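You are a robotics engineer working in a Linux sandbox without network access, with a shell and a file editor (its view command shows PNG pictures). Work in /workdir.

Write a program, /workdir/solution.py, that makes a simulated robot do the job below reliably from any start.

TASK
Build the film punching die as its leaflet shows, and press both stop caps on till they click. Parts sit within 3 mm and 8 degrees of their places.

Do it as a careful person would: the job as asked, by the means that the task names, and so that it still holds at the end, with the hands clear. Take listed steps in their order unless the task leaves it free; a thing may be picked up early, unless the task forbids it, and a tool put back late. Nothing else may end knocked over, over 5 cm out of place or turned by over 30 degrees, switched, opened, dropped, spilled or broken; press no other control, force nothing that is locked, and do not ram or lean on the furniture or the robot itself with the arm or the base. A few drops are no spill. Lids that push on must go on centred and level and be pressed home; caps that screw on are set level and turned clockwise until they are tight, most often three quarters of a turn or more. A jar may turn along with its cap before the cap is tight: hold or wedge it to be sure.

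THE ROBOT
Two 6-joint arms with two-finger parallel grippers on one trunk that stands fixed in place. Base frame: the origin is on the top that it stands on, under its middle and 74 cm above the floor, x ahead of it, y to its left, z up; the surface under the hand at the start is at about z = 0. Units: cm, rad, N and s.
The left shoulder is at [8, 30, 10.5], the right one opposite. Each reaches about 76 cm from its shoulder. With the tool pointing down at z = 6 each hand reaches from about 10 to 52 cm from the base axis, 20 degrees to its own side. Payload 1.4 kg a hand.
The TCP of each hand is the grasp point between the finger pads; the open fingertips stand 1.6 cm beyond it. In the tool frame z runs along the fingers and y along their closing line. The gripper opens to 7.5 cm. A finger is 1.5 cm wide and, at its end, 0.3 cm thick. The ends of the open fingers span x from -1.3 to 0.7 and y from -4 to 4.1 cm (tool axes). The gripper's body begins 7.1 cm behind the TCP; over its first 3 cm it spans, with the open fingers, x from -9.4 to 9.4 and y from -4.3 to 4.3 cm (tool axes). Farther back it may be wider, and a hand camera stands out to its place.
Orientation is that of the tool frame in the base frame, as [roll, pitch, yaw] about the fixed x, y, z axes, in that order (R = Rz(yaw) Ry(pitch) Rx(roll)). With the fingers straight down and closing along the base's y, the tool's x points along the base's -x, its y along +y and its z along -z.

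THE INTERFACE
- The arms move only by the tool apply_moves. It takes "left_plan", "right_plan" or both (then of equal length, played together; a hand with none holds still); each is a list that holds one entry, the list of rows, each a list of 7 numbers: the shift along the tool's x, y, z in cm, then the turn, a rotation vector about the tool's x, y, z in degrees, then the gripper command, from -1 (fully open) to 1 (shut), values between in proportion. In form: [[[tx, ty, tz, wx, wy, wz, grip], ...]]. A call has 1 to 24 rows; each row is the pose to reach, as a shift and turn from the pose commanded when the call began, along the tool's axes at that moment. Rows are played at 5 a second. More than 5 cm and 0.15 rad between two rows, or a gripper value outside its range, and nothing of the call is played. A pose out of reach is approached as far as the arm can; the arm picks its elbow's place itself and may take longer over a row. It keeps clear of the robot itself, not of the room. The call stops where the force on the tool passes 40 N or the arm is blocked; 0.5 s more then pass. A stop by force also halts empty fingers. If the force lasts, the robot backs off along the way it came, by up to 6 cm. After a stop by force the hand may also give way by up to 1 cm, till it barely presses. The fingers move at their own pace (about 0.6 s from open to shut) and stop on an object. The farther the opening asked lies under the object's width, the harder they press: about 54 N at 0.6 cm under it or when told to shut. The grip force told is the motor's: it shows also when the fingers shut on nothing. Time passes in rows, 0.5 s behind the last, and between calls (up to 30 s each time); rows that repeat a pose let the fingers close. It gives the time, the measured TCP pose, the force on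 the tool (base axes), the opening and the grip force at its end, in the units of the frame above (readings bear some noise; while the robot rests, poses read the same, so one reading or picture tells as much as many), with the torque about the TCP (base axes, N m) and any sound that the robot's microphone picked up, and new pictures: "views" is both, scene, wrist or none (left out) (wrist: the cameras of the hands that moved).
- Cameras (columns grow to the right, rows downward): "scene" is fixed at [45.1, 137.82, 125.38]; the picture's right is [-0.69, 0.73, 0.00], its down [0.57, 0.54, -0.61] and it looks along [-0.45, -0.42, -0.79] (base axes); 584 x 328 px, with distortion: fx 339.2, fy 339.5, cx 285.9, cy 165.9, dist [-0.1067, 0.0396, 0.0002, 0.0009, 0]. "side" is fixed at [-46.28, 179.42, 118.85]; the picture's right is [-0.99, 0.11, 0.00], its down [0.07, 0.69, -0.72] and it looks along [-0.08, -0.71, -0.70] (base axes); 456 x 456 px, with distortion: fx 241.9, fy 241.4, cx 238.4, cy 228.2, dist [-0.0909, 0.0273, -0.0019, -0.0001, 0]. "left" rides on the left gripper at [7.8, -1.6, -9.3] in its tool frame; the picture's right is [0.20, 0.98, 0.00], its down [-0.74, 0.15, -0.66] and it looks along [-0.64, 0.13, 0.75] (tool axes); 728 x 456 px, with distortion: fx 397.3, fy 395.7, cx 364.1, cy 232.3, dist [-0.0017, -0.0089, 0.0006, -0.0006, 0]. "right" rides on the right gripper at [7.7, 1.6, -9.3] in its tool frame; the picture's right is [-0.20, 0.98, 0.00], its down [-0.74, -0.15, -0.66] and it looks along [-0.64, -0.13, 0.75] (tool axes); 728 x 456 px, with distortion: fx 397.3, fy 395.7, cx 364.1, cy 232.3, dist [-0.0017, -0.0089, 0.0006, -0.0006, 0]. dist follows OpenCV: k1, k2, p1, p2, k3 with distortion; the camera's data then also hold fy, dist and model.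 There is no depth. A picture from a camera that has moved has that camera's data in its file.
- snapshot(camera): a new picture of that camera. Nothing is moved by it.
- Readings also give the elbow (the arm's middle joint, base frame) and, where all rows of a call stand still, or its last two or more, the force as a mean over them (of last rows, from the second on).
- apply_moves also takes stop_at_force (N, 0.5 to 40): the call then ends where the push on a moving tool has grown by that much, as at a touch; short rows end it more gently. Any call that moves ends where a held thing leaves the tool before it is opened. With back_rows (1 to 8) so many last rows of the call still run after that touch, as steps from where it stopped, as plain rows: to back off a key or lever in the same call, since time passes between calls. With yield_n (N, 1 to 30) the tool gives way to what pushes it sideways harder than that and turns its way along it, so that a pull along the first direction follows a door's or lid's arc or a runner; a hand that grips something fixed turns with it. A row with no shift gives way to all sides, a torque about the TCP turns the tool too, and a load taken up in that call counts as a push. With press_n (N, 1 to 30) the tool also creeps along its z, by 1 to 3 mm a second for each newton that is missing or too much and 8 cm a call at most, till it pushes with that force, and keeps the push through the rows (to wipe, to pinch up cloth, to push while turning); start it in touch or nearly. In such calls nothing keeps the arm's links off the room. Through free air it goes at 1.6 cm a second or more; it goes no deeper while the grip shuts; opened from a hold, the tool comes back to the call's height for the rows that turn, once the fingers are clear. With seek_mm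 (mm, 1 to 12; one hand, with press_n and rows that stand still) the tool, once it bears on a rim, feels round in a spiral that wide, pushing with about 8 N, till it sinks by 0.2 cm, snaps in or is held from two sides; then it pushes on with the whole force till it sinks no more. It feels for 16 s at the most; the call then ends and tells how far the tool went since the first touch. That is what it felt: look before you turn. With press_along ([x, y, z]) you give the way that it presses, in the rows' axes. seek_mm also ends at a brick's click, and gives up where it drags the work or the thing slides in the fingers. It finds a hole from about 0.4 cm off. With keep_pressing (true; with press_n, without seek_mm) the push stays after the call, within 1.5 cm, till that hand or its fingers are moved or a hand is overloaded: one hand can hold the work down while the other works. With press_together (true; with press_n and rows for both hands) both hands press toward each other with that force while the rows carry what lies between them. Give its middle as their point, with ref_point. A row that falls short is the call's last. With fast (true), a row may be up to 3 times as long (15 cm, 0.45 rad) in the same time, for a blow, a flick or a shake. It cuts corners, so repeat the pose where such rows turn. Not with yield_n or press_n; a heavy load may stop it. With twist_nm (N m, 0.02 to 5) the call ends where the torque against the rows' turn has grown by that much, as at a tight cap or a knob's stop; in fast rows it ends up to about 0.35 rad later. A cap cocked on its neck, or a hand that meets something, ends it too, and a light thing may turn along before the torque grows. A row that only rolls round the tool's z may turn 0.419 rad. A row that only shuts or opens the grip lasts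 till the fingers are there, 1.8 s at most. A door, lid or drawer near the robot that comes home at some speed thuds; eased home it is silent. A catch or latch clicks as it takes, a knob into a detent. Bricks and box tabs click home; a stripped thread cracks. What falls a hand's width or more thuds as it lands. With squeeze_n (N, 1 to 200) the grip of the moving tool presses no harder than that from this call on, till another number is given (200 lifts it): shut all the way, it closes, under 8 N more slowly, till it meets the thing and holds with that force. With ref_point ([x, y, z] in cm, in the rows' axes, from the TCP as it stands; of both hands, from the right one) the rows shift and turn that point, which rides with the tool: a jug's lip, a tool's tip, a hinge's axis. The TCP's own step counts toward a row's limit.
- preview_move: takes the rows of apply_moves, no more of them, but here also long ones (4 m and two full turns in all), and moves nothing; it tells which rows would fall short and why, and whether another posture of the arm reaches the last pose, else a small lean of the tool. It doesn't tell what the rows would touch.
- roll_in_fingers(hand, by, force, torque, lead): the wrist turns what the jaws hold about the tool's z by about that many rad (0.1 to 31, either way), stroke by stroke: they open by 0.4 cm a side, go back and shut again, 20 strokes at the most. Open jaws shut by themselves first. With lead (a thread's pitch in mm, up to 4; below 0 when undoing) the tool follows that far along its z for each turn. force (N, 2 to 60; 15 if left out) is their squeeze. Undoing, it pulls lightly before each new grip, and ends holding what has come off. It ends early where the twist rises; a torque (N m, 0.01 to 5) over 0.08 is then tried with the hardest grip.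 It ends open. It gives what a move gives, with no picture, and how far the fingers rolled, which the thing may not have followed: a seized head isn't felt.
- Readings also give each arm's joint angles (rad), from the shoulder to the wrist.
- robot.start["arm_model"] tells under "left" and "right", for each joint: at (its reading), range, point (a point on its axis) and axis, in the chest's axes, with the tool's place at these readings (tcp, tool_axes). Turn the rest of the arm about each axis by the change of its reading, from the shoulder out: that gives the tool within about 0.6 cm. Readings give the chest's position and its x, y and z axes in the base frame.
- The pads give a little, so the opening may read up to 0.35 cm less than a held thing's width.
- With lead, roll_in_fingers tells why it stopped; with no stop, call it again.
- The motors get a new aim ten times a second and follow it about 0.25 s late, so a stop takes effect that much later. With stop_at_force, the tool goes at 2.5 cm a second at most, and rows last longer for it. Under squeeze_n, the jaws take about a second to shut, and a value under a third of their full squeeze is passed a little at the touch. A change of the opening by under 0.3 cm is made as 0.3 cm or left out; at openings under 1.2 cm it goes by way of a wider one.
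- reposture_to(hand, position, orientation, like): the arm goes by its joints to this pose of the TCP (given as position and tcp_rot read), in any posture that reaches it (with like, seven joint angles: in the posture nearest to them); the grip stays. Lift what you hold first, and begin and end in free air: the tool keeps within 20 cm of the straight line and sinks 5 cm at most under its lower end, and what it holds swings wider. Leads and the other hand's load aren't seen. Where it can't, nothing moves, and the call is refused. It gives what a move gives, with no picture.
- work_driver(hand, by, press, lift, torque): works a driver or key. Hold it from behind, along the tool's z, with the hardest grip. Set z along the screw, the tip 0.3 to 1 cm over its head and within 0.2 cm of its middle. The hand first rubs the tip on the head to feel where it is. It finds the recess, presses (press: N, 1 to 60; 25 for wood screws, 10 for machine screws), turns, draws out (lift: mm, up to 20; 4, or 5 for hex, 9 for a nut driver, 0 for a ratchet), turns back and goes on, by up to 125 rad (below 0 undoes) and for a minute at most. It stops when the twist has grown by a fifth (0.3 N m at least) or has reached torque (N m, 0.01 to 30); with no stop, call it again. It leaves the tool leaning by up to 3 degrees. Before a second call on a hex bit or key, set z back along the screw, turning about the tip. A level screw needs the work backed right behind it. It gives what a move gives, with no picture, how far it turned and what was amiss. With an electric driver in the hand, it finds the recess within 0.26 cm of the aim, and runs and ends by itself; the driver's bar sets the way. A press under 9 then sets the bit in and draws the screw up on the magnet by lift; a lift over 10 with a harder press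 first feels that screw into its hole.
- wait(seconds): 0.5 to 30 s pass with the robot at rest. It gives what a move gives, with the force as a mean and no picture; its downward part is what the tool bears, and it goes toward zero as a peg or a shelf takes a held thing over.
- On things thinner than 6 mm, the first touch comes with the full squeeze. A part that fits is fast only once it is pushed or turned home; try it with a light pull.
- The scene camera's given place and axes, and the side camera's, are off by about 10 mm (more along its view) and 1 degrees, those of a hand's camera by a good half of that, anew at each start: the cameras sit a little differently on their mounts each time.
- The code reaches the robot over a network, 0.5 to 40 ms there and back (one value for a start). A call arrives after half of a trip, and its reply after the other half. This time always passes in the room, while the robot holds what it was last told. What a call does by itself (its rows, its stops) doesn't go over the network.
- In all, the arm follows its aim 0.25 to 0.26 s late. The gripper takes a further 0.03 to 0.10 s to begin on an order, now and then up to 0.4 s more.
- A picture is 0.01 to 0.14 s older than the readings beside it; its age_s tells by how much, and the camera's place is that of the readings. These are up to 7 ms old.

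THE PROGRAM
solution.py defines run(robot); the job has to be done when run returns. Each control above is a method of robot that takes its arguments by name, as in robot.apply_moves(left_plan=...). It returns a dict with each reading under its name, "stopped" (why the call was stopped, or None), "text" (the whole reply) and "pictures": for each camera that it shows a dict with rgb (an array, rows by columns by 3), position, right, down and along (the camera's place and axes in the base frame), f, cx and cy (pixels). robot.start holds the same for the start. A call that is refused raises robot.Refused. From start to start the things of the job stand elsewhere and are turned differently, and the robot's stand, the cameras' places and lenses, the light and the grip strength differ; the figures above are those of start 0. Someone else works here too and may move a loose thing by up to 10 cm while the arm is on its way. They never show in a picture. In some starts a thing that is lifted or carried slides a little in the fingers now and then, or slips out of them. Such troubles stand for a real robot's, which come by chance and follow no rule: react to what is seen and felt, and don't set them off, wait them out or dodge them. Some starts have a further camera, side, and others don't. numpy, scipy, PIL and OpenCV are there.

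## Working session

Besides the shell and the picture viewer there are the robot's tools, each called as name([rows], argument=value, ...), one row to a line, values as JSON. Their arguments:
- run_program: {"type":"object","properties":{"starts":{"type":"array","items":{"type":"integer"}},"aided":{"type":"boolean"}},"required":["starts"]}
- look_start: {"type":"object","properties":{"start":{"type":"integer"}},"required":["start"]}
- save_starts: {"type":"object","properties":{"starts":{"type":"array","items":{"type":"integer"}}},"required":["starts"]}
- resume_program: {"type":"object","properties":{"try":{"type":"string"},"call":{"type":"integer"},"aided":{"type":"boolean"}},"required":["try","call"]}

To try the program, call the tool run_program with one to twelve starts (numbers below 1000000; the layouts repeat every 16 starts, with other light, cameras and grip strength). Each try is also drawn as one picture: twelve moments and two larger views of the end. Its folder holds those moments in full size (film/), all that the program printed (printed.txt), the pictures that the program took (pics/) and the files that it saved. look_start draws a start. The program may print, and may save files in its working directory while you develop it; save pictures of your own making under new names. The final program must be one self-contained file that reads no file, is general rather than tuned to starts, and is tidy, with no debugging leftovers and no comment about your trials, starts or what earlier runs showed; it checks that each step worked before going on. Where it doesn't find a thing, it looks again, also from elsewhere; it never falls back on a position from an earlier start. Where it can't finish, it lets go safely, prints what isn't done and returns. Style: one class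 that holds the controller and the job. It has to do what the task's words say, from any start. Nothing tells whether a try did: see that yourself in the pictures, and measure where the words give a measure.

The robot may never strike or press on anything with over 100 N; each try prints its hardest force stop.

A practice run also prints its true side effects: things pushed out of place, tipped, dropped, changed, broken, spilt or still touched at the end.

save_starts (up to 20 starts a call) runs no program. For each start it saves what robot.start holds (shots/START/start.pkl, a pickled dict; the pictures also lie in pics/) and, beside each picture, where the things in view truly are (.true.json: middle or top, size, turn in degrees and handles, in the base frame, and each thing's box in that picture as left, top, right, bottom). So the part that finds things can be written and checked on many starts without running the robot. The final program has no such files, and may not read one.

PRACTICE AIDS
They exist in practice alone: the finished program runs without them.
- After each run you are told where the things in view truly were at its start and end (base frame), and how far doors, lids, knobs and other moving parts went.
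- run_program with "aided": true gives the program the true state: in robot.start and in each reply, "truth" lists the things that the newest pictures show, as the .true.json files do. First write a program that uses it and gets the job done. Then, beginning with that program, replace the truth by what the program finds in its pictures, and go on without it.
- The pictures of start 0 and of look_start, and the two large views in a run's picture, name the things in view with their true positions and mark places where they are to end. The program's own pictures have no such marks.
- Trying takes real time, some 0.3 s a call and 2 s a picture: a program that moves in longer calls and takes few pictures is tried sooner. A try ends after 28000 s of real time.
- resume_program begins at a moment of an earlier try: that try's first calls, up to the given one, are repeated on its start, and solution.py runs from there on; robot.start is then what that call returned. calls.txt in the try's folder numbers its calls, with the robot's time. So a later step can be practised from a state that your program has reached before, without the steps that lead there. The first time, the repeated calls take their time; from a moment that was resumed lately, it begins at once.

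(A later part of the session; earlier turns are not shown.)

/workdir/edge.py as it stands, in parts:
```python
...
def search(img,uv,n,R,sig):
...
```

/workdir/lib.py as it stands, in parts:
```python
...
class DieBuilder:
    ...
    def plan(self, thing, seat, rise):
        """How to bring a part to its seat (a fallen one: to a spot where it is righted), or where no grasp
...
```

run_program(starts=[336,337,338,339,340,341,342,343,344], aided=true)

```text
start 336: the program ran to its end; ended at 1044 s after 874 calls; force stops 0; side effects: none; picture: runs/054_start336/film.png
truly, at the start (base frame, cm): black die plate middle [34.2, 64.0, 0.5], turned 168.0 degrees; brass guide plate middle [10.4, 52.2, 0.4], turned 57.0 degrees; red top plate middle [40.8, 29.3, 0.6], turned 58.0 degrees; window punch middle [40.3, 52.3, 1.7], turned 51.0 degrees; black stop cap middle [48.5, 12.4, 0.9], turned 107.0 degrees; black stop cap middle [39.5, 10.8, 0.9], turned -126.0 degrees; scrap tray middle [31.5, -39.0, 1.1], turned -90.0 degrees; black front bezel middle [28.0, -19.0, 3.8], turned -90.0 degrees; new screen middle [28.0, -19.0, 2.6], turned -90.0 degrees; silver thumb nut middle [28.0, -13.4, 4.9], turned -90.0 degrees; display leaflet middle [58.9, -19.0, 13.3], turned -90.0 degrees; punching die leaflet middle [61.6, 36.2, 13.3], turned -88.0 degrees; cracked screen middle [25.5, 0.5, 1.6], turned -87.0 degrees
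truly, at the end (base frame, cm): black die plate middle [27.5, 40.5, 2.7], turned -90.0 degrees; brass guide plate middle [27.5, 40.5, 3.6], turned -90.0 degrees; red top plate middle [27.5, 40.5, 6.6], turned 90.0 degrees; window punch middle [26.8, 38.6, 4.2], turned -90.0 degrees; yellow die spring middle [27.5, 32.8, 4.1], turned 167.0 degrees; black stop cap middle [27.5, 32.7, 8.2], turned 68.0 degrees; black front bezel middle [28.0, -19.0, 3.8], turned -90.0 degrees; new screen middle [28.0, -19.0, 2.6], turned -90.0 degrees; silver thumb nut middle [28.0, -13.4, 4.9], turned -90.0 degrees; scrap tray middle [31.5, -39.0, 1.1], turned -90.0 degrees; display leaflet middle [58.9, -19.0, 13.3], turned -90.0 degrees; cracked screen middle [25.5, 0.5, 1.6], turned -87.0 degrees; punching die leaflet middle [61.6, 36.2, 13.3], turned -88.0 degrees
Trying again: the cap is not where it was seen.
The die is built and both caps have clicked.

start 337: the program ran to its end; ended at 1178 s after 992 calls; force stops 0; side effects: none; picture: runs/054_start337/film.png
truly, at the start (base frame, cm): black die plate middle [35.2, 36.0, 0.5], turned 3.0 degrees; brass guide plate middle [12.7, 6.4, 0.4], turned -174.0 degrees; red top plate middle [41.1, 12.6, 0.6], turned 70.0 degrees; window punch middle [25.7, 27.8, 1.7], turned 27.0 degrees; yellow die spring middle [36.4, -3.6, 1.9], turned 118.0 degrees; yellow die spring middle [36.2, -14.5, 1.9], turned 96.0 degrees; cracked screen middle [25.5, -29.5, 1.6], turned -87.0 degrees; silver thumb nut middle [28.0, -43.4, 4.9], turned -90.0 degrees; black front bezel middle [28.0, -49.0, 3.8], turned -90.0 degrees; new screen middle [28.0, -49.0, 2.6], turned -90.0 degrees; panel back case middle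 [28.0, -49.0, 2.9], turned -90.0 degrees; display leaflet middle [58.9, -49.0, 13.3], turned -90.0 degrees; silver thumb nut middle [28.0, -54.6, 4.9], turned -90.0 degrees; punching die leaflet middle [60.2, 3.4, 13.3], turned -83.0 degrees; scrap tray middle [31.5, -69.0, 1.1], turned -90.0 degrees
truly, at the end (base frame, cm): black die plate middle [35.2, 36.0, 0.5], turned 3.0 degrees; brass guide plate middle [12.7, 6.4, 0.4], turned -174.0 degrees; red top plate middle [41.1, 12.6, 0.6], turned 70.0 degrees; window punch middle [25.7, 27.8, 1.7], turned 27.0 degrees; pilot punch middle [8.0, -13.3, 1.7], turned -142.0 degrees; steel dowel middle [25.2, 41.4, 0.4], turned -61.0 degrees; yellow die spring middle [36.4, -3.6, 1.9], turned 118.0 degrees; steel dowel middle [22.1, 38.7, 0.4], turned -61.0 degrees; black stop cap middle [14.8, -13.5, 0.9], turned -162.0 degrees; yellow plug middle [21.7, 53.5, 0.6], turned 180.0 degrees; green plug middle [17.6, 54.8, 0.6], turned 180.0 degrees; black plug middle [25.8, 55.5, 0.6], turned 180.0 degrees; blue plug middle [29.9, 54.3, 0.6], turned -180.0 degrees; red plug middle [34.0, 56.3, 0.6], turned 180.0 degrees; silver thumb nut middle [28.0, -43.4, 4.9], turned -90.0 degrees; black front bezel middle [28.0, -49.0, 3.8], turned -90.0 degrees
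Trying again: the dowel does not go in.
Trying again: the dowel does not go in.
Trying again: the dowel is not where it was seen.
Trying again: the dowel does not go in.
Trying again: the dowel does not go in.
Trying again: the dowel is not where it was seen.
aborted

start 338: the program ran to its end; ended at 831 s after 517 calls; force stops 2, the hardest at 45 N; side effects: none; picture: runs/054_start338/film.png
truly, at the start (base frame, cm): black die plate middle [36.4, 55.6, 0.5], turned 81.0 degrees; brass guide plate middle [15.8, 46.7, 0.4], turned 17.0 degrees; red top plate middle [38.5, 33.1, 0.6], turned -88.0 degrees; window punch middle [38.3, 19.4, 1.7], turned -102.0 degrees; yellow die spring middle [48.3, 23.4, 1.9], turned -82.0 degrees; black stop cap middle [42.9, 20.6, 0.9], turned -64.0 degrees; black front bezel middle [28.0, -29.0, 3.8], turned -90.0 degrees; display leaflet middle [58.9, -29.0, 13.3], turned -90.0 degrees; punching die leaflet middle [62.2, 37.5, 13.3], turned -90.0 degrees; scrap tray middle [31.5, -49.0, 1.1], turned -90.0 degrees; cracked screen middle [25.5, -9.5, 1.6], turned -87.0 degrees
truly, at the end (base frame, cm): black die plate middle [27.5, 30.5, 2.7], turned -90.0 degrees; brass guide plate middle [27.5, 30.5, 3.6], turned -90.0 degrees; red top plate middle [38.5, 33.1, 0.6], turned -88.0 degrees; window punch middle [38.3, 19.4, 1.7], turned -102.0 degrees; square punch middle [14.9, 28.3, 1.7], turned -124.0 degrees; pilot punch middle [27.1, 36.0, 5.4], turned 30.0 degrees; steel dowel middle [27.5, 25.5, 2.8], turned -75.0 degrees; black stop cap middle [16.6, 10.4, 0.9], turned 55.0 degrees; black stop cap middle [42.9, 20.6, 0.9], turned -64.0 degrees; black front bezel middle [28.0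, -29.0, 3.8], turned -90.0 degrees; cracked screen middle [25.5, -9.5, 1.6], turned -87.0 degrees; scrap tray middle [31.5, -49.0, 1.1], turned -90.0 degrees; display leaflet middle [58.9, -29.0, 13.3], turned -90.0 degrees; punching die leaflet middle [62.2, 37.5, 13.3], turned -90.0 degrees
Trying again: the pilot punch is not on its seat.
Trying again: the pilot punch slipped out of the fingers.
The pilot punch is nowhere to be seen.
Not done: pilot punch, square punch, window punch, spring, spring, top plate, cap, cap

start 339: the program ran to its end; ended at 980 s after 666 calls; force stops 0; side effects: none; picture: runs/054_start339/film.png
truly, at the start (base frame, cm): black die plate middle [13.2, 2.3, 0.5], turned 140.0 degrees; brass guide plate middle [34.0, 29.7, 0.4], turned 168.0 degrees; red top plate middle [38.5, 11.0, 0.6], turned -90.0 degrees; window punch middle [15.1, 24.4, 1.7], turned -78.0 degrees; yellow die spring middle [46.5, -1.5, 1.9], turned 104.0 degrees; yellow die spring middle [19.6, -16.4, 1.9], turned -93.0 degrees; black stop cap middle [47.7, 15.7, 0.9], turned -6.0 degrees; cracked screen middle [25.5, -29.5, 1.6], turned -87.0 degrees; silver thumb nut middle [28.0, -43.4, 4.9], turned -90.0 degrees; black front bezel middle [28.0, -49.0, 3.8], turned -90.0 degrees; clear cover window middle [28.0, -49.0, 3.2], turned -90.0 degrees; new screen middle [28.0, -49.0, 2.6], turned -90.0 degrees; panel back case middle [28.0, -49.0, 2.9], turned -90.0 degrees; punching die leaflet middle [62.3, 17.1, 13.3], turned -90.0 degrees; display leaflet middle [58.9, -49.0, 13.3], turned -90.0 degrees; silver thumb nut middle [28.0, -54.6, 4.9], turned -90.0 degrees
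truly, at the end (base frame, cm): black die plate middle [27.5, 10.5, 2.7], turned -90.0 degrees; brass guide plate middle [27.5, 10.5, 3.6], turned -90.0 degrees; red top plate middle [27.5, 10.5, 6.6], turned -90.0 degrees; black stop cap middle [27.5, 18.3, 8.2], turned -68.0 degrees; cracked screen middle [25.5, -29.5, 1.6], turned -87.0 degrees; silver thumb nut middle [28.0, -43.4, 4.9], turned -90.0 degrees; black front bezel middle [28.0, -49.0, 3.8], turned -90.0 degrees; clear cover window middle [28.0, -49.0, 3.2], turned -90.0 degrees; new screen middle [28.0, -49.0, 2.6], turned -90.0 degrees; panel back case middle [28.0, -49.0, 2.9], turned -90.0 degrees; silver thumb nut middle [28.0, -54.6, 4.9], turned -90.0 degrees; yellow plug middle [21.7, 53.5, 0.6], turned 180.0 degrees; blue plug middle [29.9, 54.3, 0.6], turned -180.0 degrees; black plug middle [25.8, 55.5, 0.6], turned 180.0 degrees; red plug middle [34.0, 56.3, 0.6], turned 180.0 degrees; punching die leaflet middle [62.3, 17.1, 13.3], turned -90.0 degrees
Trying again: the guide plate slipped out of the fingers.
The die is built and both caps have clicked.

start 340: the program ran to its end; ended at 1967 s after 1500 calls; force stops 7, the hardest at 57 N; side effects: none; picture: runs/054_start340/film.png
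truly, at the start (base frame, cm): black die plate middle [37.5, 20.1, 0.5], turned -155.0 degrees; brass guide plate middle [10.2, 5.5, 0.4], turned 75.0 degrees; red top plate middle [38.0, -0.1, 0.6], turned -87.0 degrees; window punch middle [44.0, -20.5, 1.7], turned 136.0 degrees; square punch middle [17.7, -2.9, 1.7], turned -13.0 degrees; yellow die spring middle [45.6, 12.1, 1.9], turned 103.0 degrees; yellow die spring middle [44.6, -2.8, 1.9], turned -173.0 degrees; black stop cap middle [39.8, -14.5, 0.9], turned -137.0 degrees; black stop cap middle [11.2, -16.3, 0.9], turned -41.0 degrees; cracked screen middle [25.5, -39.5, 1.6], turned -87.0 degrees; red plug middle [34.0, 46.3, 0.6], turned 180.0 degrees; blue plug middle [29.9, 44.3, 0.6], turned -180.0 degrees; yellow plug middle [21.7, 43.5, 0.6], turned 180.0 degrees; silver thumb nut middle [28.0, -53.4, 4.9], turned -90.0 degrees; green plug middle [17.6, 44.8, 0.6], turned 180.0 degrees; punching die leaflet middle [58.3, 6.6, 13.3], turned -90.0 degrees
truly, at the end (base frame, cm): black die plate middle [27.5, 0.5, 2.7], turned -90.0 degrees; brass guide plate middle [27.5, 0.5, 3.6], turned -90.0 degrees; red top plate middle [27.5, 0.5, 6.6], turned -90.0 degrees; window punch middle [26.8, -1.5, 4.2], turned -90.0 degrees; square punch middle [27.3, 1.8, 4.2], turned 0.0 degrees; yellow die spring middle [27.5, 8.2, 4.1], turned -43.0 degrees; yellow die spring middle [27.4, -7.3, 4.1], turned -129.0 degrees; black stop cap middle [27.5, 8.3, 8.2], turned 119.0 degrees; black stop cap middle [27.5, -7.3, 8.2], turned 142.0 degrees; cracked screen middle [25.5, -39.5, 1.6], turned -87.0 degrees; blue plug middle [29.9, 44.3, 0.6], turned -180.0 degrees; yellow plug middle [21.7, 43.5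, 0.6], turned 180.0 degrees; red plug middle [34.0, 46.3, 0.6], turned 180.0 degrees; green plug middle [17.6, 44.8, 0.6], turned 180.0 degrees; silver thumb nut middle [28.0, -53.4, 4.9], turned -90.0 degrees; black front bezel middle [28.0, -59.0, 3.8], turned -90.0 degrees
Trying again: the dowel does not go in.
Trying again: the hand does not get to its place.
Trying again: the dowel does not go in.
Trying again: the dowel does not go in.
Trying again: the dowel is not where it was seen.
The die is built and both caps have clicked.

start 341: the program ran to its end; ended at 1104 s after 920 calls; force stops 0; side effects: none; picture: runs/054_start341/film.png
truly, at the start (base frame, cm): black die plate middle [26.0, 60.5, 0.5], turned 130.0 degrees; brass guide plate middle [13.0, 45.6, 0.4], turned -73.0 degrees; red top plate middle [38.7, 54.0, 0.6], turned -91.0 degrees; window punch middle [39.0, 26.0, 1.7], turned 60.0 degrees; yellow die spring middle [49.0, 12.4, 1.9], turned 126.0 degrees; black stop cap middle [39.5, 40.1, 0.9], turned 122.0 degrees; scrap tray middle [31.5, -39.0, 1.1], turned -90.0 degrees; black front bezel middle [28.0, -19.0, 3.8], turned -90.0 degrees; new screen middle [28.0, -19.0, 2.6], turned -90.0 degrees; panel back case middle [28.0, -19.0, 2.9], turned -90.0 degrees; display leaflet middle [58.9, -19.0, 13.3], turned -90.0 degrees; punching die leaflet middle [59.2, 42.2, 13.3], turned -82.0 degrees; cracked screen middle [25.5, 0.5, 1.6], turned -87.0 degrees
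truly, at the end (base frame, cm): black die plate middle [27.5, 40.5, 2.7], turned -90.0 degrees; brass guide plate middle [27.5, 40.5, 3.6], turned -90.0 degrees; red top plate middle [27.5, 40.5, 6.6], turned -90.0 degrees; window punch middle [26.8, 38.5, 4.2], turned -90.0 degrees; black stop cap middle [27.5, 32.7, 8.2], turned 130.0 degrees; black front bezel middle [28.0, -19.0, 3.8], turned -90.0 degrees; new screen middle [28.0, -19.0, 2.6], turned -90.0 degrees; panel back case middle [28.0, -19.0, 2.9], turned -90.0 degrees; scrap tray middle [31.5, -39.0, 1.1], turned -90.0 degrees; display leaflet middle [58.9, -19.0, 13.3], turned -90.0 degrees; punching die leaflet middle [59.2, 42.2, 13.3], turned -82.0 degrees; cracked screen middle [25.7, 0.1, 1.6], turned -88.0 degrees
Trying again: the pilot punch does not go in.
The die is built and both caps have clicked.

start 342: the program ran to its end; ended at 928 s after 626 calls; force stops 0; side effects: none; picture: runs/054_start342/film.png
truly, at the start (base frame, cm): black die plate middle [38.8, 36.4, 0.5], turned 89.0 degrees; brass guide plate middle [21.8, 41.4, 0.4], turned 65.0 degrees; red top plate middle [41.8, 12.4, 0.6], turned -75.0 degrees; window punch middle [10.3, 1.1, 1.7], turned 43.0 degrees; black stop cap middle [38.0, 25.1, 0.9], turned 64.0 degrees; black stop cap middle [47.1, -7.3, 0.9], turned -12.0 degrees; black front bezel middle [28.0, -39.0, 3.8], turned -90.0 degrees; new screen middle [28.0, -39.0, 2.6], turned -90.0 degrees; panel back case middle [28.0, -39.0, 2.9], turned -90.0 degrees; cracked screen middle [25.5, -19.5, 1.6], turned -87.0 degrees; punching die leaflet middle [60.1, 24.2, 13.3], turned -96.0 degrees; display leaflet middle [58.9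, -39.0, 13.3], turned -90.0 degrees; scrap tray middle [31.5, -59.0, 1.1], turned -90.0 degrees; blue plug middle [29.9, 64.3, 0.6], turned -180.0 degrees; yellow plug middle [21.7, 63.5, 0.6], turned 180.0 degrees
truly, at the end (base frame, cm): black die plate middle [27.5, 20.5, 2.7], turned -90.0 degrees; brass guide plate middle [27.5, 20.5, 3.6], turned -90.0 degrees; red top plate middle [27.5, 20.5, 6.6], turned -90.0 degrees; window punch middle [26.8, 18.6, 4.2], turned 90.0 degrees; black stop cap middle [27.5, 28.3, 8.2], turned -12.0 degrees; black front bezel middle [28.0, -39.0, 3.8], turned -90.0 degrees; new screen middle [28.0, -39.0, 2.6], turned -90.0 degrees; silver thumb nut middle [28.0, -44.6, 4.9], turned -90.0 degrees; panel back case middle [28.0, -39.0, 2.9], turned -90.0 degrees; cracked screen middle [25.5, -19.5, 1.6], turned -87.0 degrees; display leaflet middle [58.9, -39.0, 13.3], turned -90.0 degrees; punching die leaflet middle [60.2, 24.3, 13.3], turned -96.0 degrees; scrap tray middle [31.5, -59.0, 1.1], turned -90.0 degrees; yellow plug middle [21.7, 63.5, 0.6], turned 180.0 degrees; blue plug middle [29.9, 64.3, 0.6], turned -180.0 degrees; red plug middle [34.0, 66.3, 0.6], turned 180.0 degrees
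Trying again: the fingers did not get hold of the square punch.
Trying again: the window punch is not where it was seen.
The die is built and both caps have clicked.

start 343: the program ran to its end; ended at 1501 s after 1124 calls; force stops 0; side effects: none; picture: runs/054_start343/film.png
truly, at the start (base frame, cm): black die plate middle [32.2, 23.4, 0.5], turned 108.0 degrees; brass guide plate middle [17.6, 21.3, 0.4], turned 164.0 degrees; red top plate middle [42.7, 3.4, 0.6], turned -80.0 degrees; window punch middle [40.2, -17.8, 1.7], turned -163.0 degrees; pilot punch middle [47.0, -12.9, 1.7], turned 24.0 degrees; yellow die spring middle [14.1, -1.9, 1.9], turned 38.0 degrees; yellow die spring middle [20.6, -11.8, 1.9], turned 4.0 degrees; black stop cap middle [51.0, -22.3, 0.9], turned 17.0 degrees; cracked screen middle [25.5, -39.5, 1.6], turned -87.0 degrees; red plug middle [34.0, 46.3, 0.6], turned 180.0 degrees; blue plug middle [29.9, 44.3, 0.6], turned -180.0 degrees; black plug middle [25.8, 45.5, 0.6], turned 180.0 degrees; yellow plug middle [21.7, 43.5, 0.6], turned 180.0 degrees; punching die leaflet middle [61.3, 9.6, 13.3], turned -88.0 degrees; black front bezel middle [28.0, -59.0, 3.8], turned -90.0 degrees; new screen middle [28.0, -59.0, 2.6], turned -90.0 degrees
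truly, at the end (base frame, cm): black die plate middle [27.5, 0.5, 2.7], turned -90.0 degrees; brass guide plate middle [27.5, 0.5, 3.6], turned -90.0 degrees; red top plate middle [27.5, 0.5, 6.6], turned -90.0 degrees; window punch middle [26.8, -1.5, 4.2], turned 90.0 degrees; yellow die spring middle [27.5, 8.2, 4.1], turned -126.0 degrees; yellow die spring middle [27.5, -7.3, 4.1], turned -54.0 degrees; black stop cap middle [27.5, 8.3, 8.2], turned -24.0 degrees; cracked screen middle [25.5, -39.5, 1.6], turned -87.0 degrees; blue plug middle [29.9, 44.3, 0.6], turned -180.0 degrees; yellow plug middle [21.7, 43.5, 0.6], turned 180.0 degrees; black plug middle [25.8, 45.5, 0.6], turned 180.0 degrees; red plug middle [34.0, 46.3, 0.6], turned 180.0 degrees; black front bezel middle [28.0, -59.0, 3.8], turned -90.0 degrees; clear cover window middle [28.0, -59.0, 3.2], turned -90.0 degrees; new screen middle [28.0, -59.0, 2.6], turned -90.0 degrees; panel back case middle [28.0, -59.0, 2.9], turned -90.0 degrees
Trying again: the dowel does not go in.
Trying again: the dowel does not go in.
Trying again: the dowel is not where it was seen.
The die is built and both caps have clicked.

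start 344: the program ran to its end; ended at 1520 s after 1175 calls; force stops 0; side effects: none; picture: runs/054_start344/film.png
truly, at the start (base frame, cm): black die plate middle [32.4, 19.5, 0.5], turned 71.0 degrees; brass guide plate middle [13.5, 3.7, 0.4], turned 109.0 degrees; red top plate middle [43.7, 4.1, 0.6], turned -86.0 degrees; window punch middle [43.2, -33.8, 1.7], turned 30.0 degrees; yellow die spring middle [38.7, -20.5, 1.9], turned -87.0 degrees; yellow die spring middle [6.2, -10.1, 1.9], turned -156.0 degrees; black stop cap middle [36.9, 7.6, 0.9], turned -21.0 degrees; black stop cap middle [42.5, -23.3, 0.9], turned 6.0 degrees; cracked screen middle [25.5, -39.5, 1.6], turned -87.0 degrees; red plug middle [34.0, 46.3, 0.6], turned 180.0 degrees; yellow plug middle [21.7, 43.5, 0.6], turned 180.0 degrees; silver thumb nut middle [28.0, -53.4, 4.9], turned -90.0 degrees; black front bezel middle [28.0, -59.0, 3.8], turned -90.0 degrees; clear cover window middle [28.0, -59.0, 3.2], turned -90.0 degrees; new screen middle [28.0, -59.0, 2.6], turned -90.0 degrees; panel back case middle [28.0, -59.0, 2.9], turned -90.0 degrees
truly, at the end (base frame, cm): black die plate middle [27.5, 0.5, 2.7], turned -90.0 degrees; brass guide plate middle [27.5, 0.5, 3.6], turned -90.0 degrees; red top plate middle [27.5, 0.5, 6.6], turned -90.0 degrees; window punch middle [26.8, -1.5, 4.2], turned 90.0 degrees; yellow die spring middle [27.4, -7.3, 4.1], turned 83.0 degrees; yellow die spring middle [27.5, 8.3, 4.1], turned -93.0 degrees; black stop cap middle [27.5, 8.3, 8.2], turned 25.0 degrees; black stop cap middle [27.5, -7.3, 8.2], turned -173.0 degrees; cracked screen middle [25.5, -39.5, 1.6], turned -87.0 degrees; yellow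 plug middle [21.7, 43.5, 0.6], turned 180.0 degrees; silver thumb nut middle [28.0, -53.4, 4.9], turned -90.0 degrees; black front bezel middle [28.0, -59.0, 3.8], turned -90.0 degrees; clear cover window middle [28.0, -59.0, 3.2], turned -90.0 degrees; new screen middle [28.0, -59.0, 2.6], turned -90.0 degrees; panel back case middle [28.0, -59.0, 2.9], turned -90.0 degrees; silver thumb nut middle [28.0, -64.6, 4.9], turned -90.0 degrees
Trying again: the dowel does not go in.
Trying again: the dowel does not go in.
Trying again: the dowel is not where it was seen.
The die is built and both caps have clicked.
```

```bash
cd /workdir; python3 sm.py 054 | sed -E 's/\{[0-9]+ (left|right) hand out of reach[^}]*\}//g; s/SINK//' | cut -c1-900; grep -h SINK runs/054*/log.txt | cut -c1-60 | sort -k4,4n | head -12
```

```text
054_start336  0:Lt1h-.05 1:Lt1h-.04 2:Lt9h.03 3:Lt1h.03 4:L(-.01)t1h.08 5:L(.13)t3h.02 6:L(.08)t2h-.04 7:L(.17)t1h-.04 8: SEARCH@514 Lp-0.3(.19)t1h-.04 9:Lt1h-.05 10:L(-.03)t1h-.03 11:L <811 cap is not where it was seen>  SEARCH@813 L(-.04)t1h.02 [874] END t=1044 real 1315
054_start337  0:Lp0.3 <248 dowel does not go in>  PUT@250 Lp0.3(.02) <352 dowel does not go in>  PUT@354 Lp0.3 <373 dowel is not where it was seen> Lp0.3 <592 dowel does not go in>  PUT@594 Lp0.3(.02) <832 dowel does not go in>  PUT@834 Lp0.3 <856 dowel is not where it was seen>  SEARCH@858  SEARCH@874  SEARCH@902  SEARCH@931  SEARCH@959 Lp0.3 <992 dowel is not where it was seen>  [992] END t=1178 real 1421
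054_start338  0:Lp-0.3t1h-.2 1:Lp-0.3t1h-.19 2:Lt3h.01 3:Lt1h.03 4:Lp0.5    (.39)t2hNONE TAMP@294 hNONE <300 pilot punch is not on its seat>  SEARCH@300 Ls(.08) {340 stopped in row 10 (left hand): the force on the tool passed its limit }  {341 stopped in row 5 (left hand): the force on the tool passed its limit a}  {342 stopped in row 4 (left hand): the held thing left the tool}  <342 pilot punch slipped out of the fingers>  SEARCH@344  SEARCH@354  SEARCH@397  SEARCH@440  SEARCH@477  [517] END t=830 real 982
054_start339  0:Lt1h.01 1:Rt1h-.14 2:Lp-0.3t2h.03 TAMP@161 h.04h.04 3:LsL {221 stopped in row 8 (left hand): the held thing left the tool}  <221 guide plate slipped out of the fingers>  SEARCH@223 Lt1h.01 4:L(-.04)t1h-.0 5:Rs(-.08)L(.27)t1h-.03 6:L(.06)t1h-.03 7:Lp-0.1(-.24)t1h-.17 8:Rp-0.1(.11)t1h.05 9:Lt1h.01 10:L(-.23)t1h-.04 11:R(.16)t1h.07 [666] END t=980 real 1160
054_start340  0:Lp0.3 <244 dowel does not go in>  PUT@246 Lp0.3(.08) <309 hand does not get to its place>  PUT@311 Lp0.3(-.13) {439 stopped in row 13 (left hand): the force on the tool passed its limit }  {440 stopped in row 13 (left hand): the force on the tool passed its limit }  {461 stopped in row 14 (left hand): the force on the tool passed its limit }  {462 stopped in row 13 (left hand): the force on the tool passed its limit }  {501 stopped in row 13 (left hand): the force on the tool passed its limit }  {502 stopped in row 13 (left hand): the force on the tool passed its limit }  <611 dowel does not go in>  PUT@613 Lp0.3(-.11) {700 stopped in row 13 (left hand): the force on the tool passed its limit }  <740 dowel does not go in>  PUT@743 Lp0.3 <762 dowel is not where it was seen> Rt1h.08 1: SEARCH@810 Ls(-.08)Lsp-0.6(.10)Lp-0.3(-.03)t1h.03 2:LsLt2h.02 3:Lsp0.5Lt1h.01 4:Rp0.3(-.1
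054_start341  0:Lp-0.3t1h-.15 1:Lp-0.3t1h-.05 2:Lt1h.02 3:Lt2h.04 4:Lp0.3 <420 pilot punch does not go in>  PUT@422 Lp0.3(.19)t3h.05 5:Lp-0.3(.10)t1h-.15 6:Lp-0.3(-.17)t1h-.35 7:Lp-0.3(.17)t1h.04 8:Lp0.3(-.29)t1h-.08 9:Lt1h.01 10:Lp-0.3(-.13)t1h.05 11:Lsp-0.1(.10)Lp-0.3(.15)t1h.1 [920] END t=1104 real 1440
054_start342  0:Lt1h-.03 1:Lt1h-.03 2:Lt1h.03 3:Lt1h.05 4:L(.26)t1h.01 5:Rsp-0.5(-1.21) <252 fingers did not get hold of the square punch>  SEARCH@254 Lsp0.5(.03)L(.17)t1h-.06 6:L <354 window punch is not where it was seen>  SEARCH@356 L(.25)t1h-.04 7:L(-.01)t1h-.06 8:L(.26)t1h-.01 9:Lt1h.05 10:L(-.14)t1h.04 11:Rp-0.3(-1.05)t1h.12 [626] END t=928 real 1066
054_start343  0:Lp0.3 <229 dowel does not go in>  PUT@231 Lp0.3(.08) <328 dowel does not go in>  PUT@331 Lp0.3 <350 dowel is not where it was seen> Rt1h.09 1: SEARCH@399 Ls(.10)Lsp-0.6(.09)Lp-0.3(.33)t1h.24 2:Lt1h-.02 3:LsLt1h-.02 4:Rp0.5(-.29)t1h.04 5:Rp0.3(-.49)t1h-.03 6:Rp-0.5(-.35)t1h-.66 7:Lp-0.3(.34)t1h.0 8:Rp0.3(.08)t1h.09 9:Lp0.1t3h-.06 10:Rs(.08)Lp0.3(.21)t1h.0 11:Rp0.3(-.56)t1h.01 [1124] END t=1501 real 1753
054_start344  0:Lp0.3 <258 dowel does not go in>  PUT@260 Lp0.3(.01) <526 dowel does not go in>  PUT@528 Lp0.3 <544 dowel is not where it was seen> Rt1h.06 1: SEARCH@588 Lsp-0.6(-.07)Lp-0.3(.06)t1h.66 TAMP@686 h-.45h-.13 2:Lt1h.0 3:LsLt1h.02 4:Lp0.3t1h.01 5:L(-.26)t1h-.02 6:Rp-0.5t2h-.58 7:Lp-0.5(.34)t1h.11 8:Rp-0.3(-.02)t1h-.02 9:Lp0.1t1h-.01 10:Lp0.3(-.23)t1h.05 11:Rp-0.3(-.02)t1h.01 [1175] END t=1520 real 1814
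```

```bash
cd /workdir && sed -n '/STEP 0/,/SETBACK/p' runs/054_start337/log.txt | grep -v "fit \|>>" | head -42 | cut -c1-150; grep -n "fit" runs/054_start337/log.txt | sed -n 1,24p | cut -c1-100
```

```text
[28] STEP 0 dowel t=50 real 83
[30] PLAN dowel [24.82 -6.33] left cost 1.6 pitch 0.35 grasp 163 163 
[43] PICKED width 0.68 hold (-0.01 0.00 0.07|-0.0 -0.1 0.0)
[47]   offset [-0.03 -0.02  2.43] hold (-0.05 0.04 0.04|-0.1 -0.1 0.0) TRUE [27.5, 15.5, 5.2] yaw -92.0 tilt 1
[49]   offset [0.01 0.01 2.05] hold (-0.05 0.04 0.04|0.0 -0.1 -0.0) TRUE [27.5, 15.5, 4.8] yaw -91.0 tilt 1
[53]   offset [0.01 0.   1.63] hold (-0.04 0.04 0.04|-0.0 -0.0 0.0) TRUE [27.5, 15.5, 4.4] yaw -91.0 tilt 1
[55]   press 10 dz 0.03 F [ 0.5 -0.7  1. ]
[56]   offset [ 0.07 -0.09  1.35] hold (-0.04 0.04 0.04|-0.1 -0.1 0.0) TRUE [27.6, 15.4, 4.1] yaw -91.0 tilt 1
[60]   offset [-0.04  0.06  2.  ] hold (-0.05 0.04 0.04|-0.0 -0.1 0.0) TRUE [27.4, 15.6, 4.8] yaw -91.0 tilt 0
[64]   offset [-0.1  -0.03  1.6 ] hold (-0.04 0.04 0.04|-0.1 -0.0 0.0) TRUE [27.4, 15.5, 4.4] yaw -92.0 tilt 1
[68]   offset [-0.03  0.01  1.68] hold (-0.04 0.04 0.04|-0.0 -0.1 0.0) TRUE [27.5, 15.5, 4.4] yaw -91.0 tilt 1
[70]   press 10 dz 0.03 F [-1.9  0.7 -0.3]
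[71]   offset [ 0.11 -0.14  1.4 ] hold (-0.04 0.03 0.04|-0.0 -0.1 0.0) TRUE [27.6, 15.4, 4.2] yaw -91.0 tilt 0
[76]   offset [-0.01  0.08  2.15] hold (-0.05 0.04 0.04|-0.0 -0.1 0.0) TRUE [27.5, 15.6, 4.9] yaw -91.0 tilt 1
[80]   offset [0.04 0.03 1.64] hold (-0.05 0.03 0.04|-0.0 -0.1 0.0) TRUE [27.5, 15.6, 4.4] yaw -92.0 tilt 1
[84]   offset [0.01 0.02 1.71] hold (-0.05 0.04 0.04|-0.0 -0.1 0.0) TRUE [27.5, 15.5, 4.5] yaw -91.0 tilt 1
[86]   press 10 dz 0.06 F [-0.7 -0.2 -0.2]
[87]   offset [ 0.11 -0.13  1.38] hold (-0.04 0.04 0.04|-0.1 -0.1 0.0) TRUE [27.6, 15.4, 4.2] yaw -91.0 tilt 0
[92]   offset [0.03 0.   2.12] hold (-0.05 0.04 0.04|-0.0 -0.1 0.0) TRUE [27.5, 15.5, 4.9] yaw -92.0 tilt 1
[95]   offset [-0.02  0.02  1.73] hold (-0.05 0.04 0.04|-0.0 -0.1 0.0) TRUE [27.5, 15.5, 4.5] yaw -92.0 tilt 1
[97]   press 10 dz 0.05 F [-2.6  0.4 -1.1]
[98]   offset [ 0.08 -0.07  1.36] hold (-0.05 0.04 0.04|-0.0 -0.1 0.0) TRUE [27.6, 15.5, 4.1] yaw -92.0 tilt 1
[103]   offset [-0.04  0.1   2.09] hold (-0.05 0.04 0.04|-0.0 -0.1 0.0) TRUE [27.5, 15.6, 4.9] yaw -92.0 tilt 1
[107]   offset [0.03 0.05 1.69] hold (-0.04 0.04 0.04|-0.0 -0.1 0.0) TRUE [27.5, 15.6, 4.5] yaw -92.0 tilt 1
[111]   offset [0.01 0.02 1.7 ] hold (-0.04 0.03 0.04|-0.0 -0.1 0.0) TRUE [27.5, 15.6, 4.5] yaw -92.0 tilt 1
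[113]   press 10 dz 0.11 F [-1.2  0.9 -0.4]
[114]   offset [ 0.12 -0.12  1.4 ] hold (-0.04 0.04 0.04|-0.0 -0.1 0.0) TRUE [27.6, 15.4, 4.2] yaw -92.0 tilt 0
[117]   offset [-0.08  0.15  2.05] hold (-0.04 0.04 0.04|-0.0 -0.1 0.0) TRUE [27.4, 15.7, 4.8] yaw -92.0 tilt 1
[121]   offset [0.06 0.08 1.78] hold (-0.04 0.04 0.04|-0.1 -0.1 0.0) TRUE [27.5, 15.6, 4.5] yaw -92.0 tilt 1
[124]   offset [-0.05 -0.01  1.69] hold (-0.05 0.03 0.04|-0.0 -0.1 0.0) TRUE [27.4, 15.5, 4.5] yaw -92.0 tilt 1
[126]   press 10 dz 0.01 F [ 0.   0.5 -1.3]
[127]   offset [ 0.07 -0.1   1.36] hold (-0.05 0.04 0.04|-0.1 -0.1 0.0) TRUE [27.6, 15.4, 4.1] yaw -92.0 tilt 1
[132]   offset [-0.06  0.01  2.14] hold (-0.05 0.04 0.04|0.0 -0.1 -0.0) TRUE [27.4, 15.5, 4.9] yaw -92.0 tilt 1
[136]   offset [-0.01 -0.04  1.63] hold (-0.05 0.04 0.04|0.0 -0.1 -0.0) TRUE [27.5, 15.5, 4.4] yaw -92.0 tilt 1
[140]   offset [-0.04 -0.02  1.68] hold (-0.04 0.04 0.04|-0.1 -0.1 0.0) TRUE [27.4, 15.5, 4.5] yaw -92.0 tilt 1
[142]   press 10 dz 0.09 F [-1.2  0.2 -0.1]
[143]   offset [ 0.25 -0.11  1.43] hold (-0.04 0.04 0.04|-0.0 -0.1 0.0) TRUE [27.7, 15.4, 4.2] yaw -92.0 tilt 1
[148]   offset [-0.04  0.08  2.14] hold (-0.05 0.04 0.04|-0.0 -0.1 0.0) TRUE [27.4, 15.6, 4.9] yaw -91.0 tilt 1
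[152]   offset [-0.01  0.06  1.75] hold (-0.05 0.04 0.04|-0.0 -0.1 0.0) TRUE [27.5, 15.6, 4.5] yaw -92.0 tilt 1
[154]   press 10 dz 0.07 F [-2.   1.1 -1.5]
[155]   offset [ 0.11 -0.09  1.39] hold (-0.04 0.03 0.04|-0.0 -0.1 0.0) TRUE [27.6, 15.5, 4.2] yaw -92.0 tilt 1
[160]   offset [-0.01  0.1   2.17] hold (-0.05 0.03 0.04|-0.0 -0.1 0.0) TRUE [27.5, 15.6, 4.9] yaw -92.0 tilt 1
5:[34]    fit rack (-0.18 -0.02 -0.02|0.0 0.5 -0.1) 0.99/192
6:[37]    fit rack (0.05 0.00 0.04|-0.1 -0.1 0.1) 0.99/185
7:[41]    fit rack (0.10 0.07 0.00|0.0 -0.1 0.1) 0.94/175
9:[47]    fit dowel (-0.04 0.04 -0.00|-0.0 0.0 0.0) 0.64/69
10:[47]    fit dowel (-0.04 0.04 -0.00|-0.0 0.4 0.0) 0.65/69
11:[47]    fit dowel (-0.04 0.04 0.00|-0.0 0.4 0.0) 0.65/69
12:[47]    fit base (-0.03 0.06 -0.00|0.0 0.1 0.1) 0.90/260
14:[49]    fit dowel (-0.04 0.04 -0.00|0.0 0.0 -0.0) 0.57/69
15:[49]    fit dowel (-0.04 0.04 -0.00|-0.0 0.9 0.0) 0.60/69
16:[49]    fit dowel (-0.04 0.04 -0.00|0.0 0.8 -0.0) 0.59/69
17:[49]    fit base (0.01 -0.01 -0.01|0.0 -0.0 -0.1) 0.89/258
19:[53]    fit dowel (-0.04 0.04 -0.00|-0.0 0.1 0.0) 0.59/69
20:[53]    fit dowel (-0.04 0.04 -0.00|-0.0 1.2 0.0) 0.62/69
21:[53]    fit dowel (-0.04 0.04 -0.00|-0.0 1.2 0.0) 0.62/69
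22:[53]    fit base (-0.06 -0.05 0.01|0.0 -0.1 -0.2) 0.88/248
27:[56]    fit dowel (-0.04 0.04 -0.00|-0.0 0.1 0.1) 0.68/69
28:[56]    fit dowel (-0.04 0.04 -0.00|-0.0 0.9 0.0) 0.69/69
29:[56]    fit dowel (-0.04 0.04 -0.00|-0.0 0.8 0.0) 0.69/60
30:[56]    fit base (0.03 0.04 -0.02|0.0 -0.1 0.1) 0.88/244
32:[60]    fit dowel (-0.04 0.04 -0.00|-0.0 0.0 0.0) 0.58/69
33:[60]    fit dowel (-0.04 0.04 -0.00|-0.0 1.1 0.0) 0.63/69
34:[60]    fit dowel (-0.04 0.04 -0.00|-0.0 1.2 0.0) 0.63/69
35:[60]    fit base (-0.02 -0.06 0.04|-0.1 0.1 -0.2) 0.87/253
37:[64]    fit dowel (-0.04 0.04 -0.00|-0.0 0.1 0.1) 0.61/69
```

```bash
cd /workdir && cat > t47.py <<'EOF'
"""hover and landing offsets of multi-tap entries"""
import sys,glob,re,numpy as np
least=int(sys.argv[1])
for pat in sys.argv[2:]:
  for f in sorted(glob.glob(f'runs/{pat}*/log.txt')):
    taps=[];last=None;pend=None
    for l in open(f):
        if ' PLAN ' in l and 'none' not in l: plan=re.sub(r'\[.*?\]|cost \S+|grasp.*','',l).split();taps=[];pend=None
        if 'PICKED' in l: taps=[];pend=None
        if ' offset ' in l:
            o=np.array(re.search(r'offset \[(.*?)\]',l)[1].split(),float)
            if pend is not None: taps.append((pend,o));pend=None
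            last=o
        if 'press 10 ' in l: pend=last
        if ('ENTERED' in l or 'not go in' in l):
            if len(taps)>=least: print(f.split('/')[1],*plan[1:],len(taps),' '.join('(%d,%d>%d,%d)'%tuple(np.rint(100*np.r_[a[:2],b[:2]])) for a,b in taps[:8]))
            taps=[]
EOF
python3 t47.py 4 046 047 053 054_start336 054_start341 054_start343 042
```

```text
046_start288 top plate left pitch 0.00 10 (-7,0>-17,-5) (3,13>3,9) (6,7>0,26) (4,-2>9,-1) (-3,8>1,9) (21,1>1,13) (18,2>17,4) (-11,-6>4,-3)
046_start291 window punch left pitch 0.00 8 (1,2>3,13) (-1,1>2,19) (3,-11>5,-9) (-10,-3>-23,-18) (2,-14>7,-12) (5,-19>3,-22) (7,-7>-1,-2) (8,-32>-11,-33)
046_start291 spring right pitch -0.17 9 (2,-5>-6,28) (-6,28>-77,135) (3,4>27,-55) (-18,-2>39,-65) (4,-14>51,-65) (4,-17>44,-71) (-2,4>26,-66) (12,6>31,-61)
046_start292 spring left pitch -0.17 4 (-1,-15>1,-10) (0,7>0,7) (20,11>13,11) (13,11>7,-4)
047_start275 window punch left pitch 0.00 9 (-14,-11>3,-2) (-9,-1>-19,-15) (8,-7>4,-10) (-12,11>5,23) (8,7>13,13) (2,-3>-14,-17) (2,-8>2,-5) (-4,-6>-15,-19)
047_start282 square punch left pitch 0.35 4 (-2,-3>-4,-26) (-5,-1>-6,1) (-3,-8>0,-28) (-11,2>-22,-1)
047_start283 window punch left pitch 0.00 5 (3,-4>1,-4) (-1,-4>-3,-4) (4,5>1,-2) (-8,14>0,18) (7,-18>8,-16)
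047_start286 window punch right pitch 0.17 4 (-7,-6>-11,-3) (-6,7>2,0) (18,4>9,9) (23,-6>7,-6)
053_start335 window punch right pitch 0.00 9 (1,-6>-3,-4) (4,-8>4,-8) (5,8>2,10) (-10,-20>-3,-20) (-3,3>-7,14) (-20,-16>-16,-14) (3,-15>2,-16) (10,11>3,15)
054_start336 die plate left pitch 0.00 9 (-1,-2>-12,12) (5,5>0,18) (7,1>-7,16) (3,10>-7,19) (-1,0>0,5) (-5,13>2,12) (-1,8>-5,15) (5,8>2,11)
054_start341 pilot punch left pitch 0.35 14 (1,2>22,-24) (9,3>0,9) (1,-4>10,-23) (1,-2>20,-26) (2,-7>15,-23) (10,4>21,-20) (-2,-3>15,-24) (-3,-4>7,-15)
054_start343 dowel left pitch 0.35 14 (0,-6>14,-15) (3,-4>17,-19) (0,1>18,-21) (5,0>15,-19) (5,0>21,-18) (-3,-3>-2,-6) (12,0>21,-13) (-1,11>14,-9)
054_start343 dowel left pitch 0.35 4 (-6,-1>15,-17) (-1,7>9,-4) (-3,10>-10,-14) (-3,10>11,-7)
042_start270 window punch right pitch 0.17 4 (1,-6>-7,-7) (14,4>2,12) (18,-4>3,6) (12,-2>24,-8)
```

```bash
cd /workdir && grep -E "PLAN|PUT|SET|CHANGES|IDENT|THINGS|SEARCH" runs/054_start337/log.txt | cut -c1-170 | tail -32; echo; sed -n '/STEP 4/,$p' runs/054_start338/log.txt | grep -v "fit \|out of reach" | cut -c1-150 | head -48
```

```text
[354] PUT ASIDE
[355] SET DOWN
[370] PLAN dowel [23.87 41.9 ] left cost 1.0 pitch 0.35 grasp 19 131 
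[373] SETBACK the dowel is not where it was seen
[377] PLAN dowel [ 25.   -11.14] left cost 2.5 pitch 0.35 grasp 171 163 
[592] SETBACK the dowel does not go in
[594] PUT ASIDE
[595] SET DOWN
[610] PLAN dowel [14.02 15.93] left cost 0.9 pitch 0.35 grasp 3 163 
[832] SETBACK the dowel does not go in
[834] PUT ASIDE
[835] SET DOWN
[852] PLAN dowel [23.93 41.77] left cost 1.1 pitch 0.35 grasp 187 131 
[856] SETBACK the dowel is not where it was seen
[858] SEARCH dowel 0
[867] CHANGES [array([ 59.52, -17.9 ,   0.  ])]
[874] IDENTIFIED [ 59.52 -17.9    0.  ] nothing TRUE [22.1, 38.7, 0.4] yaw -61.0 tilt 90
[874] THINGS [('spring', 'loose', [37.2, -2.1])]
[874] SEARCH dowel 1
[902] CHANGES []
[902] THINGS [('spring', 'loose', [37.2, -2.1])]
[902] SEARCH dowel 2
[931] CHANGES []
[931] THINGS [('spring', 'loose', [37.2, -2.1])]
[931] SEARCH dowel 3
[959] CHANGES []
[959] THINGS [('spring', 'loose', [37.2, -2.1])]
[959] SEARCH dowel 4
[986] CHANGES []
[986] THINGS [('dowel', 'loose', [21.2, 39.6])]
[988] PLAN dowel [21.21 39.61] left cost 1.2 pitch 0.35 grasp 43 163 
[992] SETBACK the dowel is not where it was seen

[222] STEP 4 pilot punch t=333 real 460
[236] PLAN pilot punch [8.84 1.34] left cost -1.1 pitch 0.55 grasp 109 21 
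[246]    >> stopped in row 8 (left hand): force
[247]    >> stopped in row 6 (left hand): force
[249]   press 9 dz 0.39 F [1.7 0.3 8.7]
[258] PICKED width 1.16 hold (-0.42 0.00 0.12|-0.0 -0.2 0.0)
[263]   offset [ 0.04 -0.05  2.39] hold (-0.42 -0.00 0.12|0.0 -0.2 -0.0) TRUE [27.7, 35.0, 7.0] yaw 10.0 tilt 3
[267]   offset [-0.02 -0.05  1.94] hold (-0.42 -0.00 0.12|0.0 -0.2 -0.0) TRUE [27.7, 35.0, 6.6] yaw 11.0 tilt 2
[268]    >> stopped in row 12 (left hand): force
[269]    >> stopped in row 7 (left hand): force
[269]   press 10 dz -0.41 F [-1.5 -0.2 -1.1]
[270]   offset [0.25 0.04 1.  ] hold (-0.42 -0.00 0.12|0.0 -0.2 -0.0) TRUE [27.7, 34.8, 5.7] yaw 11.0 tilt 2
[271]    >> stopped in row 7 (left hand): force
[272]    >> stopped in row 15 (left hand): force
[273]    >> stopped in row 13 (left hand): force
[273]   press 12 dz -0.76 F [0.  0.  1.3]
[274]   offset [ 2.64  1.19 -0.19] hold (-0.42 -0.00 0.12|0.0 -0.2 -0.0) TRUE [28.2, 33.7, 5.1] yaw 25.0 tilt 56
[280]   offset [-0.01 -0.06  2.19] hold (-0.42 -0.00 0.12|0.0 -0.2 -0.0) TRUE [27.1, 36.0, 7.9] yaw 26.0 tilt 64
[284]   offset [-0.04 -0.06  1.72] hold (-0.42 -0.00 0.12|0.0 -0.2 -0.0) TRUE [27.1, 36.0, 7.4] yaw 26.0 tilt 65
[285]    >> stopped in row 16 (left hand): force
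[286]    >> stopped in row 6 (left hand): force
[286]   press 10 dz -1.68 F [ 0.2 -0.2  1. ]
[287]   offset [-0.03 -0.03 -0.31] hold (-0.42 -0.00 0.12|0.0 -0.2 -0.0) TRUE [27.2, 36.0, 5.4] yaw 26.0 tilt 64
[287] ENTERED
[288]    >> stopped in row 7 (left hand): force
[288]   press 12 dz -0.31 F [-0.4 -0.4  0.9]
[289]   offset [-0.02 -0.04 -0.3 ] hold (-0.42 -0.00 0.12|0.0 -0.2 -0.0) TRUE [27.2, 36.0, 5.4] yaw 26.0 tilt 64
[292] HEIGHT pilot punch None TRUE [27.1, 36.0, 5.4] yaw 30.0 tilt 89
[294] TAMP
[298] HEIGHT pilot punch None TRUE [27.1, 36.0, 5.4] yaw 30.0 tilt 89
[300] SETBACK the pilot punch is not on its seat
[300] SEARCH pilot punch 0
[311] CHANGES [array([25.86, 21.48,  2.17]), array([25.44, 38.41,  2.17])]
[316] IDENTIFIED [25.86 21.48  2.17] nothing 
[321] IDENTIFIED [25.44 38.41  2.17] lying pilot punch [26.82 39.71] -118 TRUE [27.1, 36.0, 5.4] yaw 30.0 tilt 89
[325] PLAN lying pilot punch [26.82 39.71] left cost 6.7 pitch 0.00 grasp 6 6 STAGE [14.   57.11] lying pilot punch
[332]    >> stopped in row 11 (left hand): force
[333]    >> stopped in row 6 (left hand): force
[333]   press 9 dz 0.08 F [0.6 0.3 0.4]
[340]    >> stopped in row 10 (left hand): the force on the tool passed its limit at 40 N (the readings are from after the stop)
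[340] PICKED width 1.08 hold (0.09 0.00 0.08|0.0 0.3 0.0)
[340] SET DOWN
[341]    >> stopped in row 5 (left hand): the force on the tool passed its limit at 45 N (the readings are from after the stop)
[342]    >> stopped in row 4 (left hand): the held thing left the tool
[342] SETBACK the pilot punch slipped out of the fingers
[344] SEARCH pilot punch 0
[354] CHANGES []
[354] THINGS []
```

```bash
cd /workdir && sed -n 135,208p src/c_vision.py | grep -n "def news_in" -A22; cat rp.py; ls runs/054_start337/pics | grep png | tail -75 | tr '\n' ' '
```

```text
58:def news_in(view, old):
59-    """Two layers: how much each pixel both stands out from what is round it and differs from an older view
60-    from the same station, and whether both views see past the hand there."""
61-    plane, size = np.eye(4)[:, [0, 1, 3]], view.labels.shape[::-1]
62-    warp = old.lens @ inv(old.camera)[:3] @ plane @ inv(view.lens @ inv(view.camera)[:3] @ plane)
63-    now, then = (np.log(np.maximum(cv2.GaussianBlur(v.rgb, (0, 0), 1.0), 0) + 8) for v in (view, old))
64-    then = cv2.warpPerspective(then, warp, size, flags=cv2.INTER_LINEAR | cv2.WARP_INVERSE_MAP, borderMode=cv2.BORDER_REPLICATE)
65-    valid = (view.labels > 0) & (cv2.warpPerspective(old.labels, warp, size, flags=cv2.INTER_NEAREST | cv2.WARP_INVERSE_MAP) > 0)
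66-    then += np.median((now - then)[valid], 0)
67-    new = np.maximum(now - cv2.dilate(then, np.ones((5, 5))), cv2.erode(then, np.ones((5, 5))) - now).max(-1)
68-    odd = np.abs(now - cv2.medianBlur((40 * now).astype(np.uint8), 41) / 40).max(-1)
69-    return np.dstack([np.clip(10 * np.minimum(new, odd) - 0.7, 0, 1) * valid, valid]).astype(np.float32)
70-
71-
72-def paint(grid, image, outline, pose, value):
73-    corners = carry(pose, np.c_[outline, np.zeros(len(outline))])[:, :2]
74-    cv2.fillConvexPoly(image, np.rint((corners - grid.low) / grid.cell).astype(np.int32), value)
"""replay a run from a checkpoint up to a call; gives the builder and the last view"""
import sys,pickle,glob; from lib import *; import lib
from rec import *
np.set_printoptions(precision=2,suppress=True,linewidth=200)
OFF=[0,-30,-10,-30,-40,0,-20,-40,-40,-40,-10,-30,-10,-30,-40,-30]
class Stop(BaseException): pass
def until(d,step,method,count=1,mod=lib):
    n,B=pickle.load(open(f'{d}/ck_{step}.pkl','rb'))
    for t in B.things: t.kind=KINDS[t.name]
    R=Replay(d)
    import re,os
    n0=0 if os.path.exists(d+'/ck_0.pkl') else int(re.search(r'\[(\d+)',open(d+'/log.txt').read())[1])
    for _ in range(n-n0): next(R.it)
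    R.n=n;B.robot=R;got=[]
    g=getattr(B,method)
    def w(*a,**k):
        got.append(a)
        if len(got)>=count: raise Stop()
        return g(*a,**k)
    setattr(B,method,w)
    try: B.install(*STEPS[step])
    except Stop: pass
    delattr(B,method)
    return B,got[-1]
def truth_at(d,n):
    for i,c in enumerate(calls(d)):
        if i==n: return c[2].get('truth')
727_left.png 731_left.png 736_left.png 739_left.png 742_left.png 746_left.png 750_left.png 754_left.png 759_left.png 763_left.png 766_left.png 771_left.png 775_left.png 779_left.png 782_left.png 787_left.png 791_left.png 794_left.png 800_left.png 804_left.png 808_left.png 811_left.png 816_left.png 820_left.png 823_left.png 828_left.png 832_left.png 835_left.png 840_left.png 844_left.png 848_left.png 852_left.png 857_left.png 861_left.png 865_left.png 868_left.png 873_left.png 877_left.png 881_left.png 884_left.png 892_left.png 910_left.png 914_left.png 917_left.png 919_left.png 922_right.png 928_right.png 933_left.png 935_left.png 937_left.png 940_left.png 942_left.png 944_left.png 947_right.png 949_right.png 951_right.png 954_right.png 956_right.png 958_right.png 961_left.png 963_left.png 965_left.png 968_left.png 970_left.png 972_left.png 977_right.png 979_right.png 981_right.png 984_right.png 986_right.png 988_right.png 991_left.png 993_left.png 995_left.png 998_left.png 
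```

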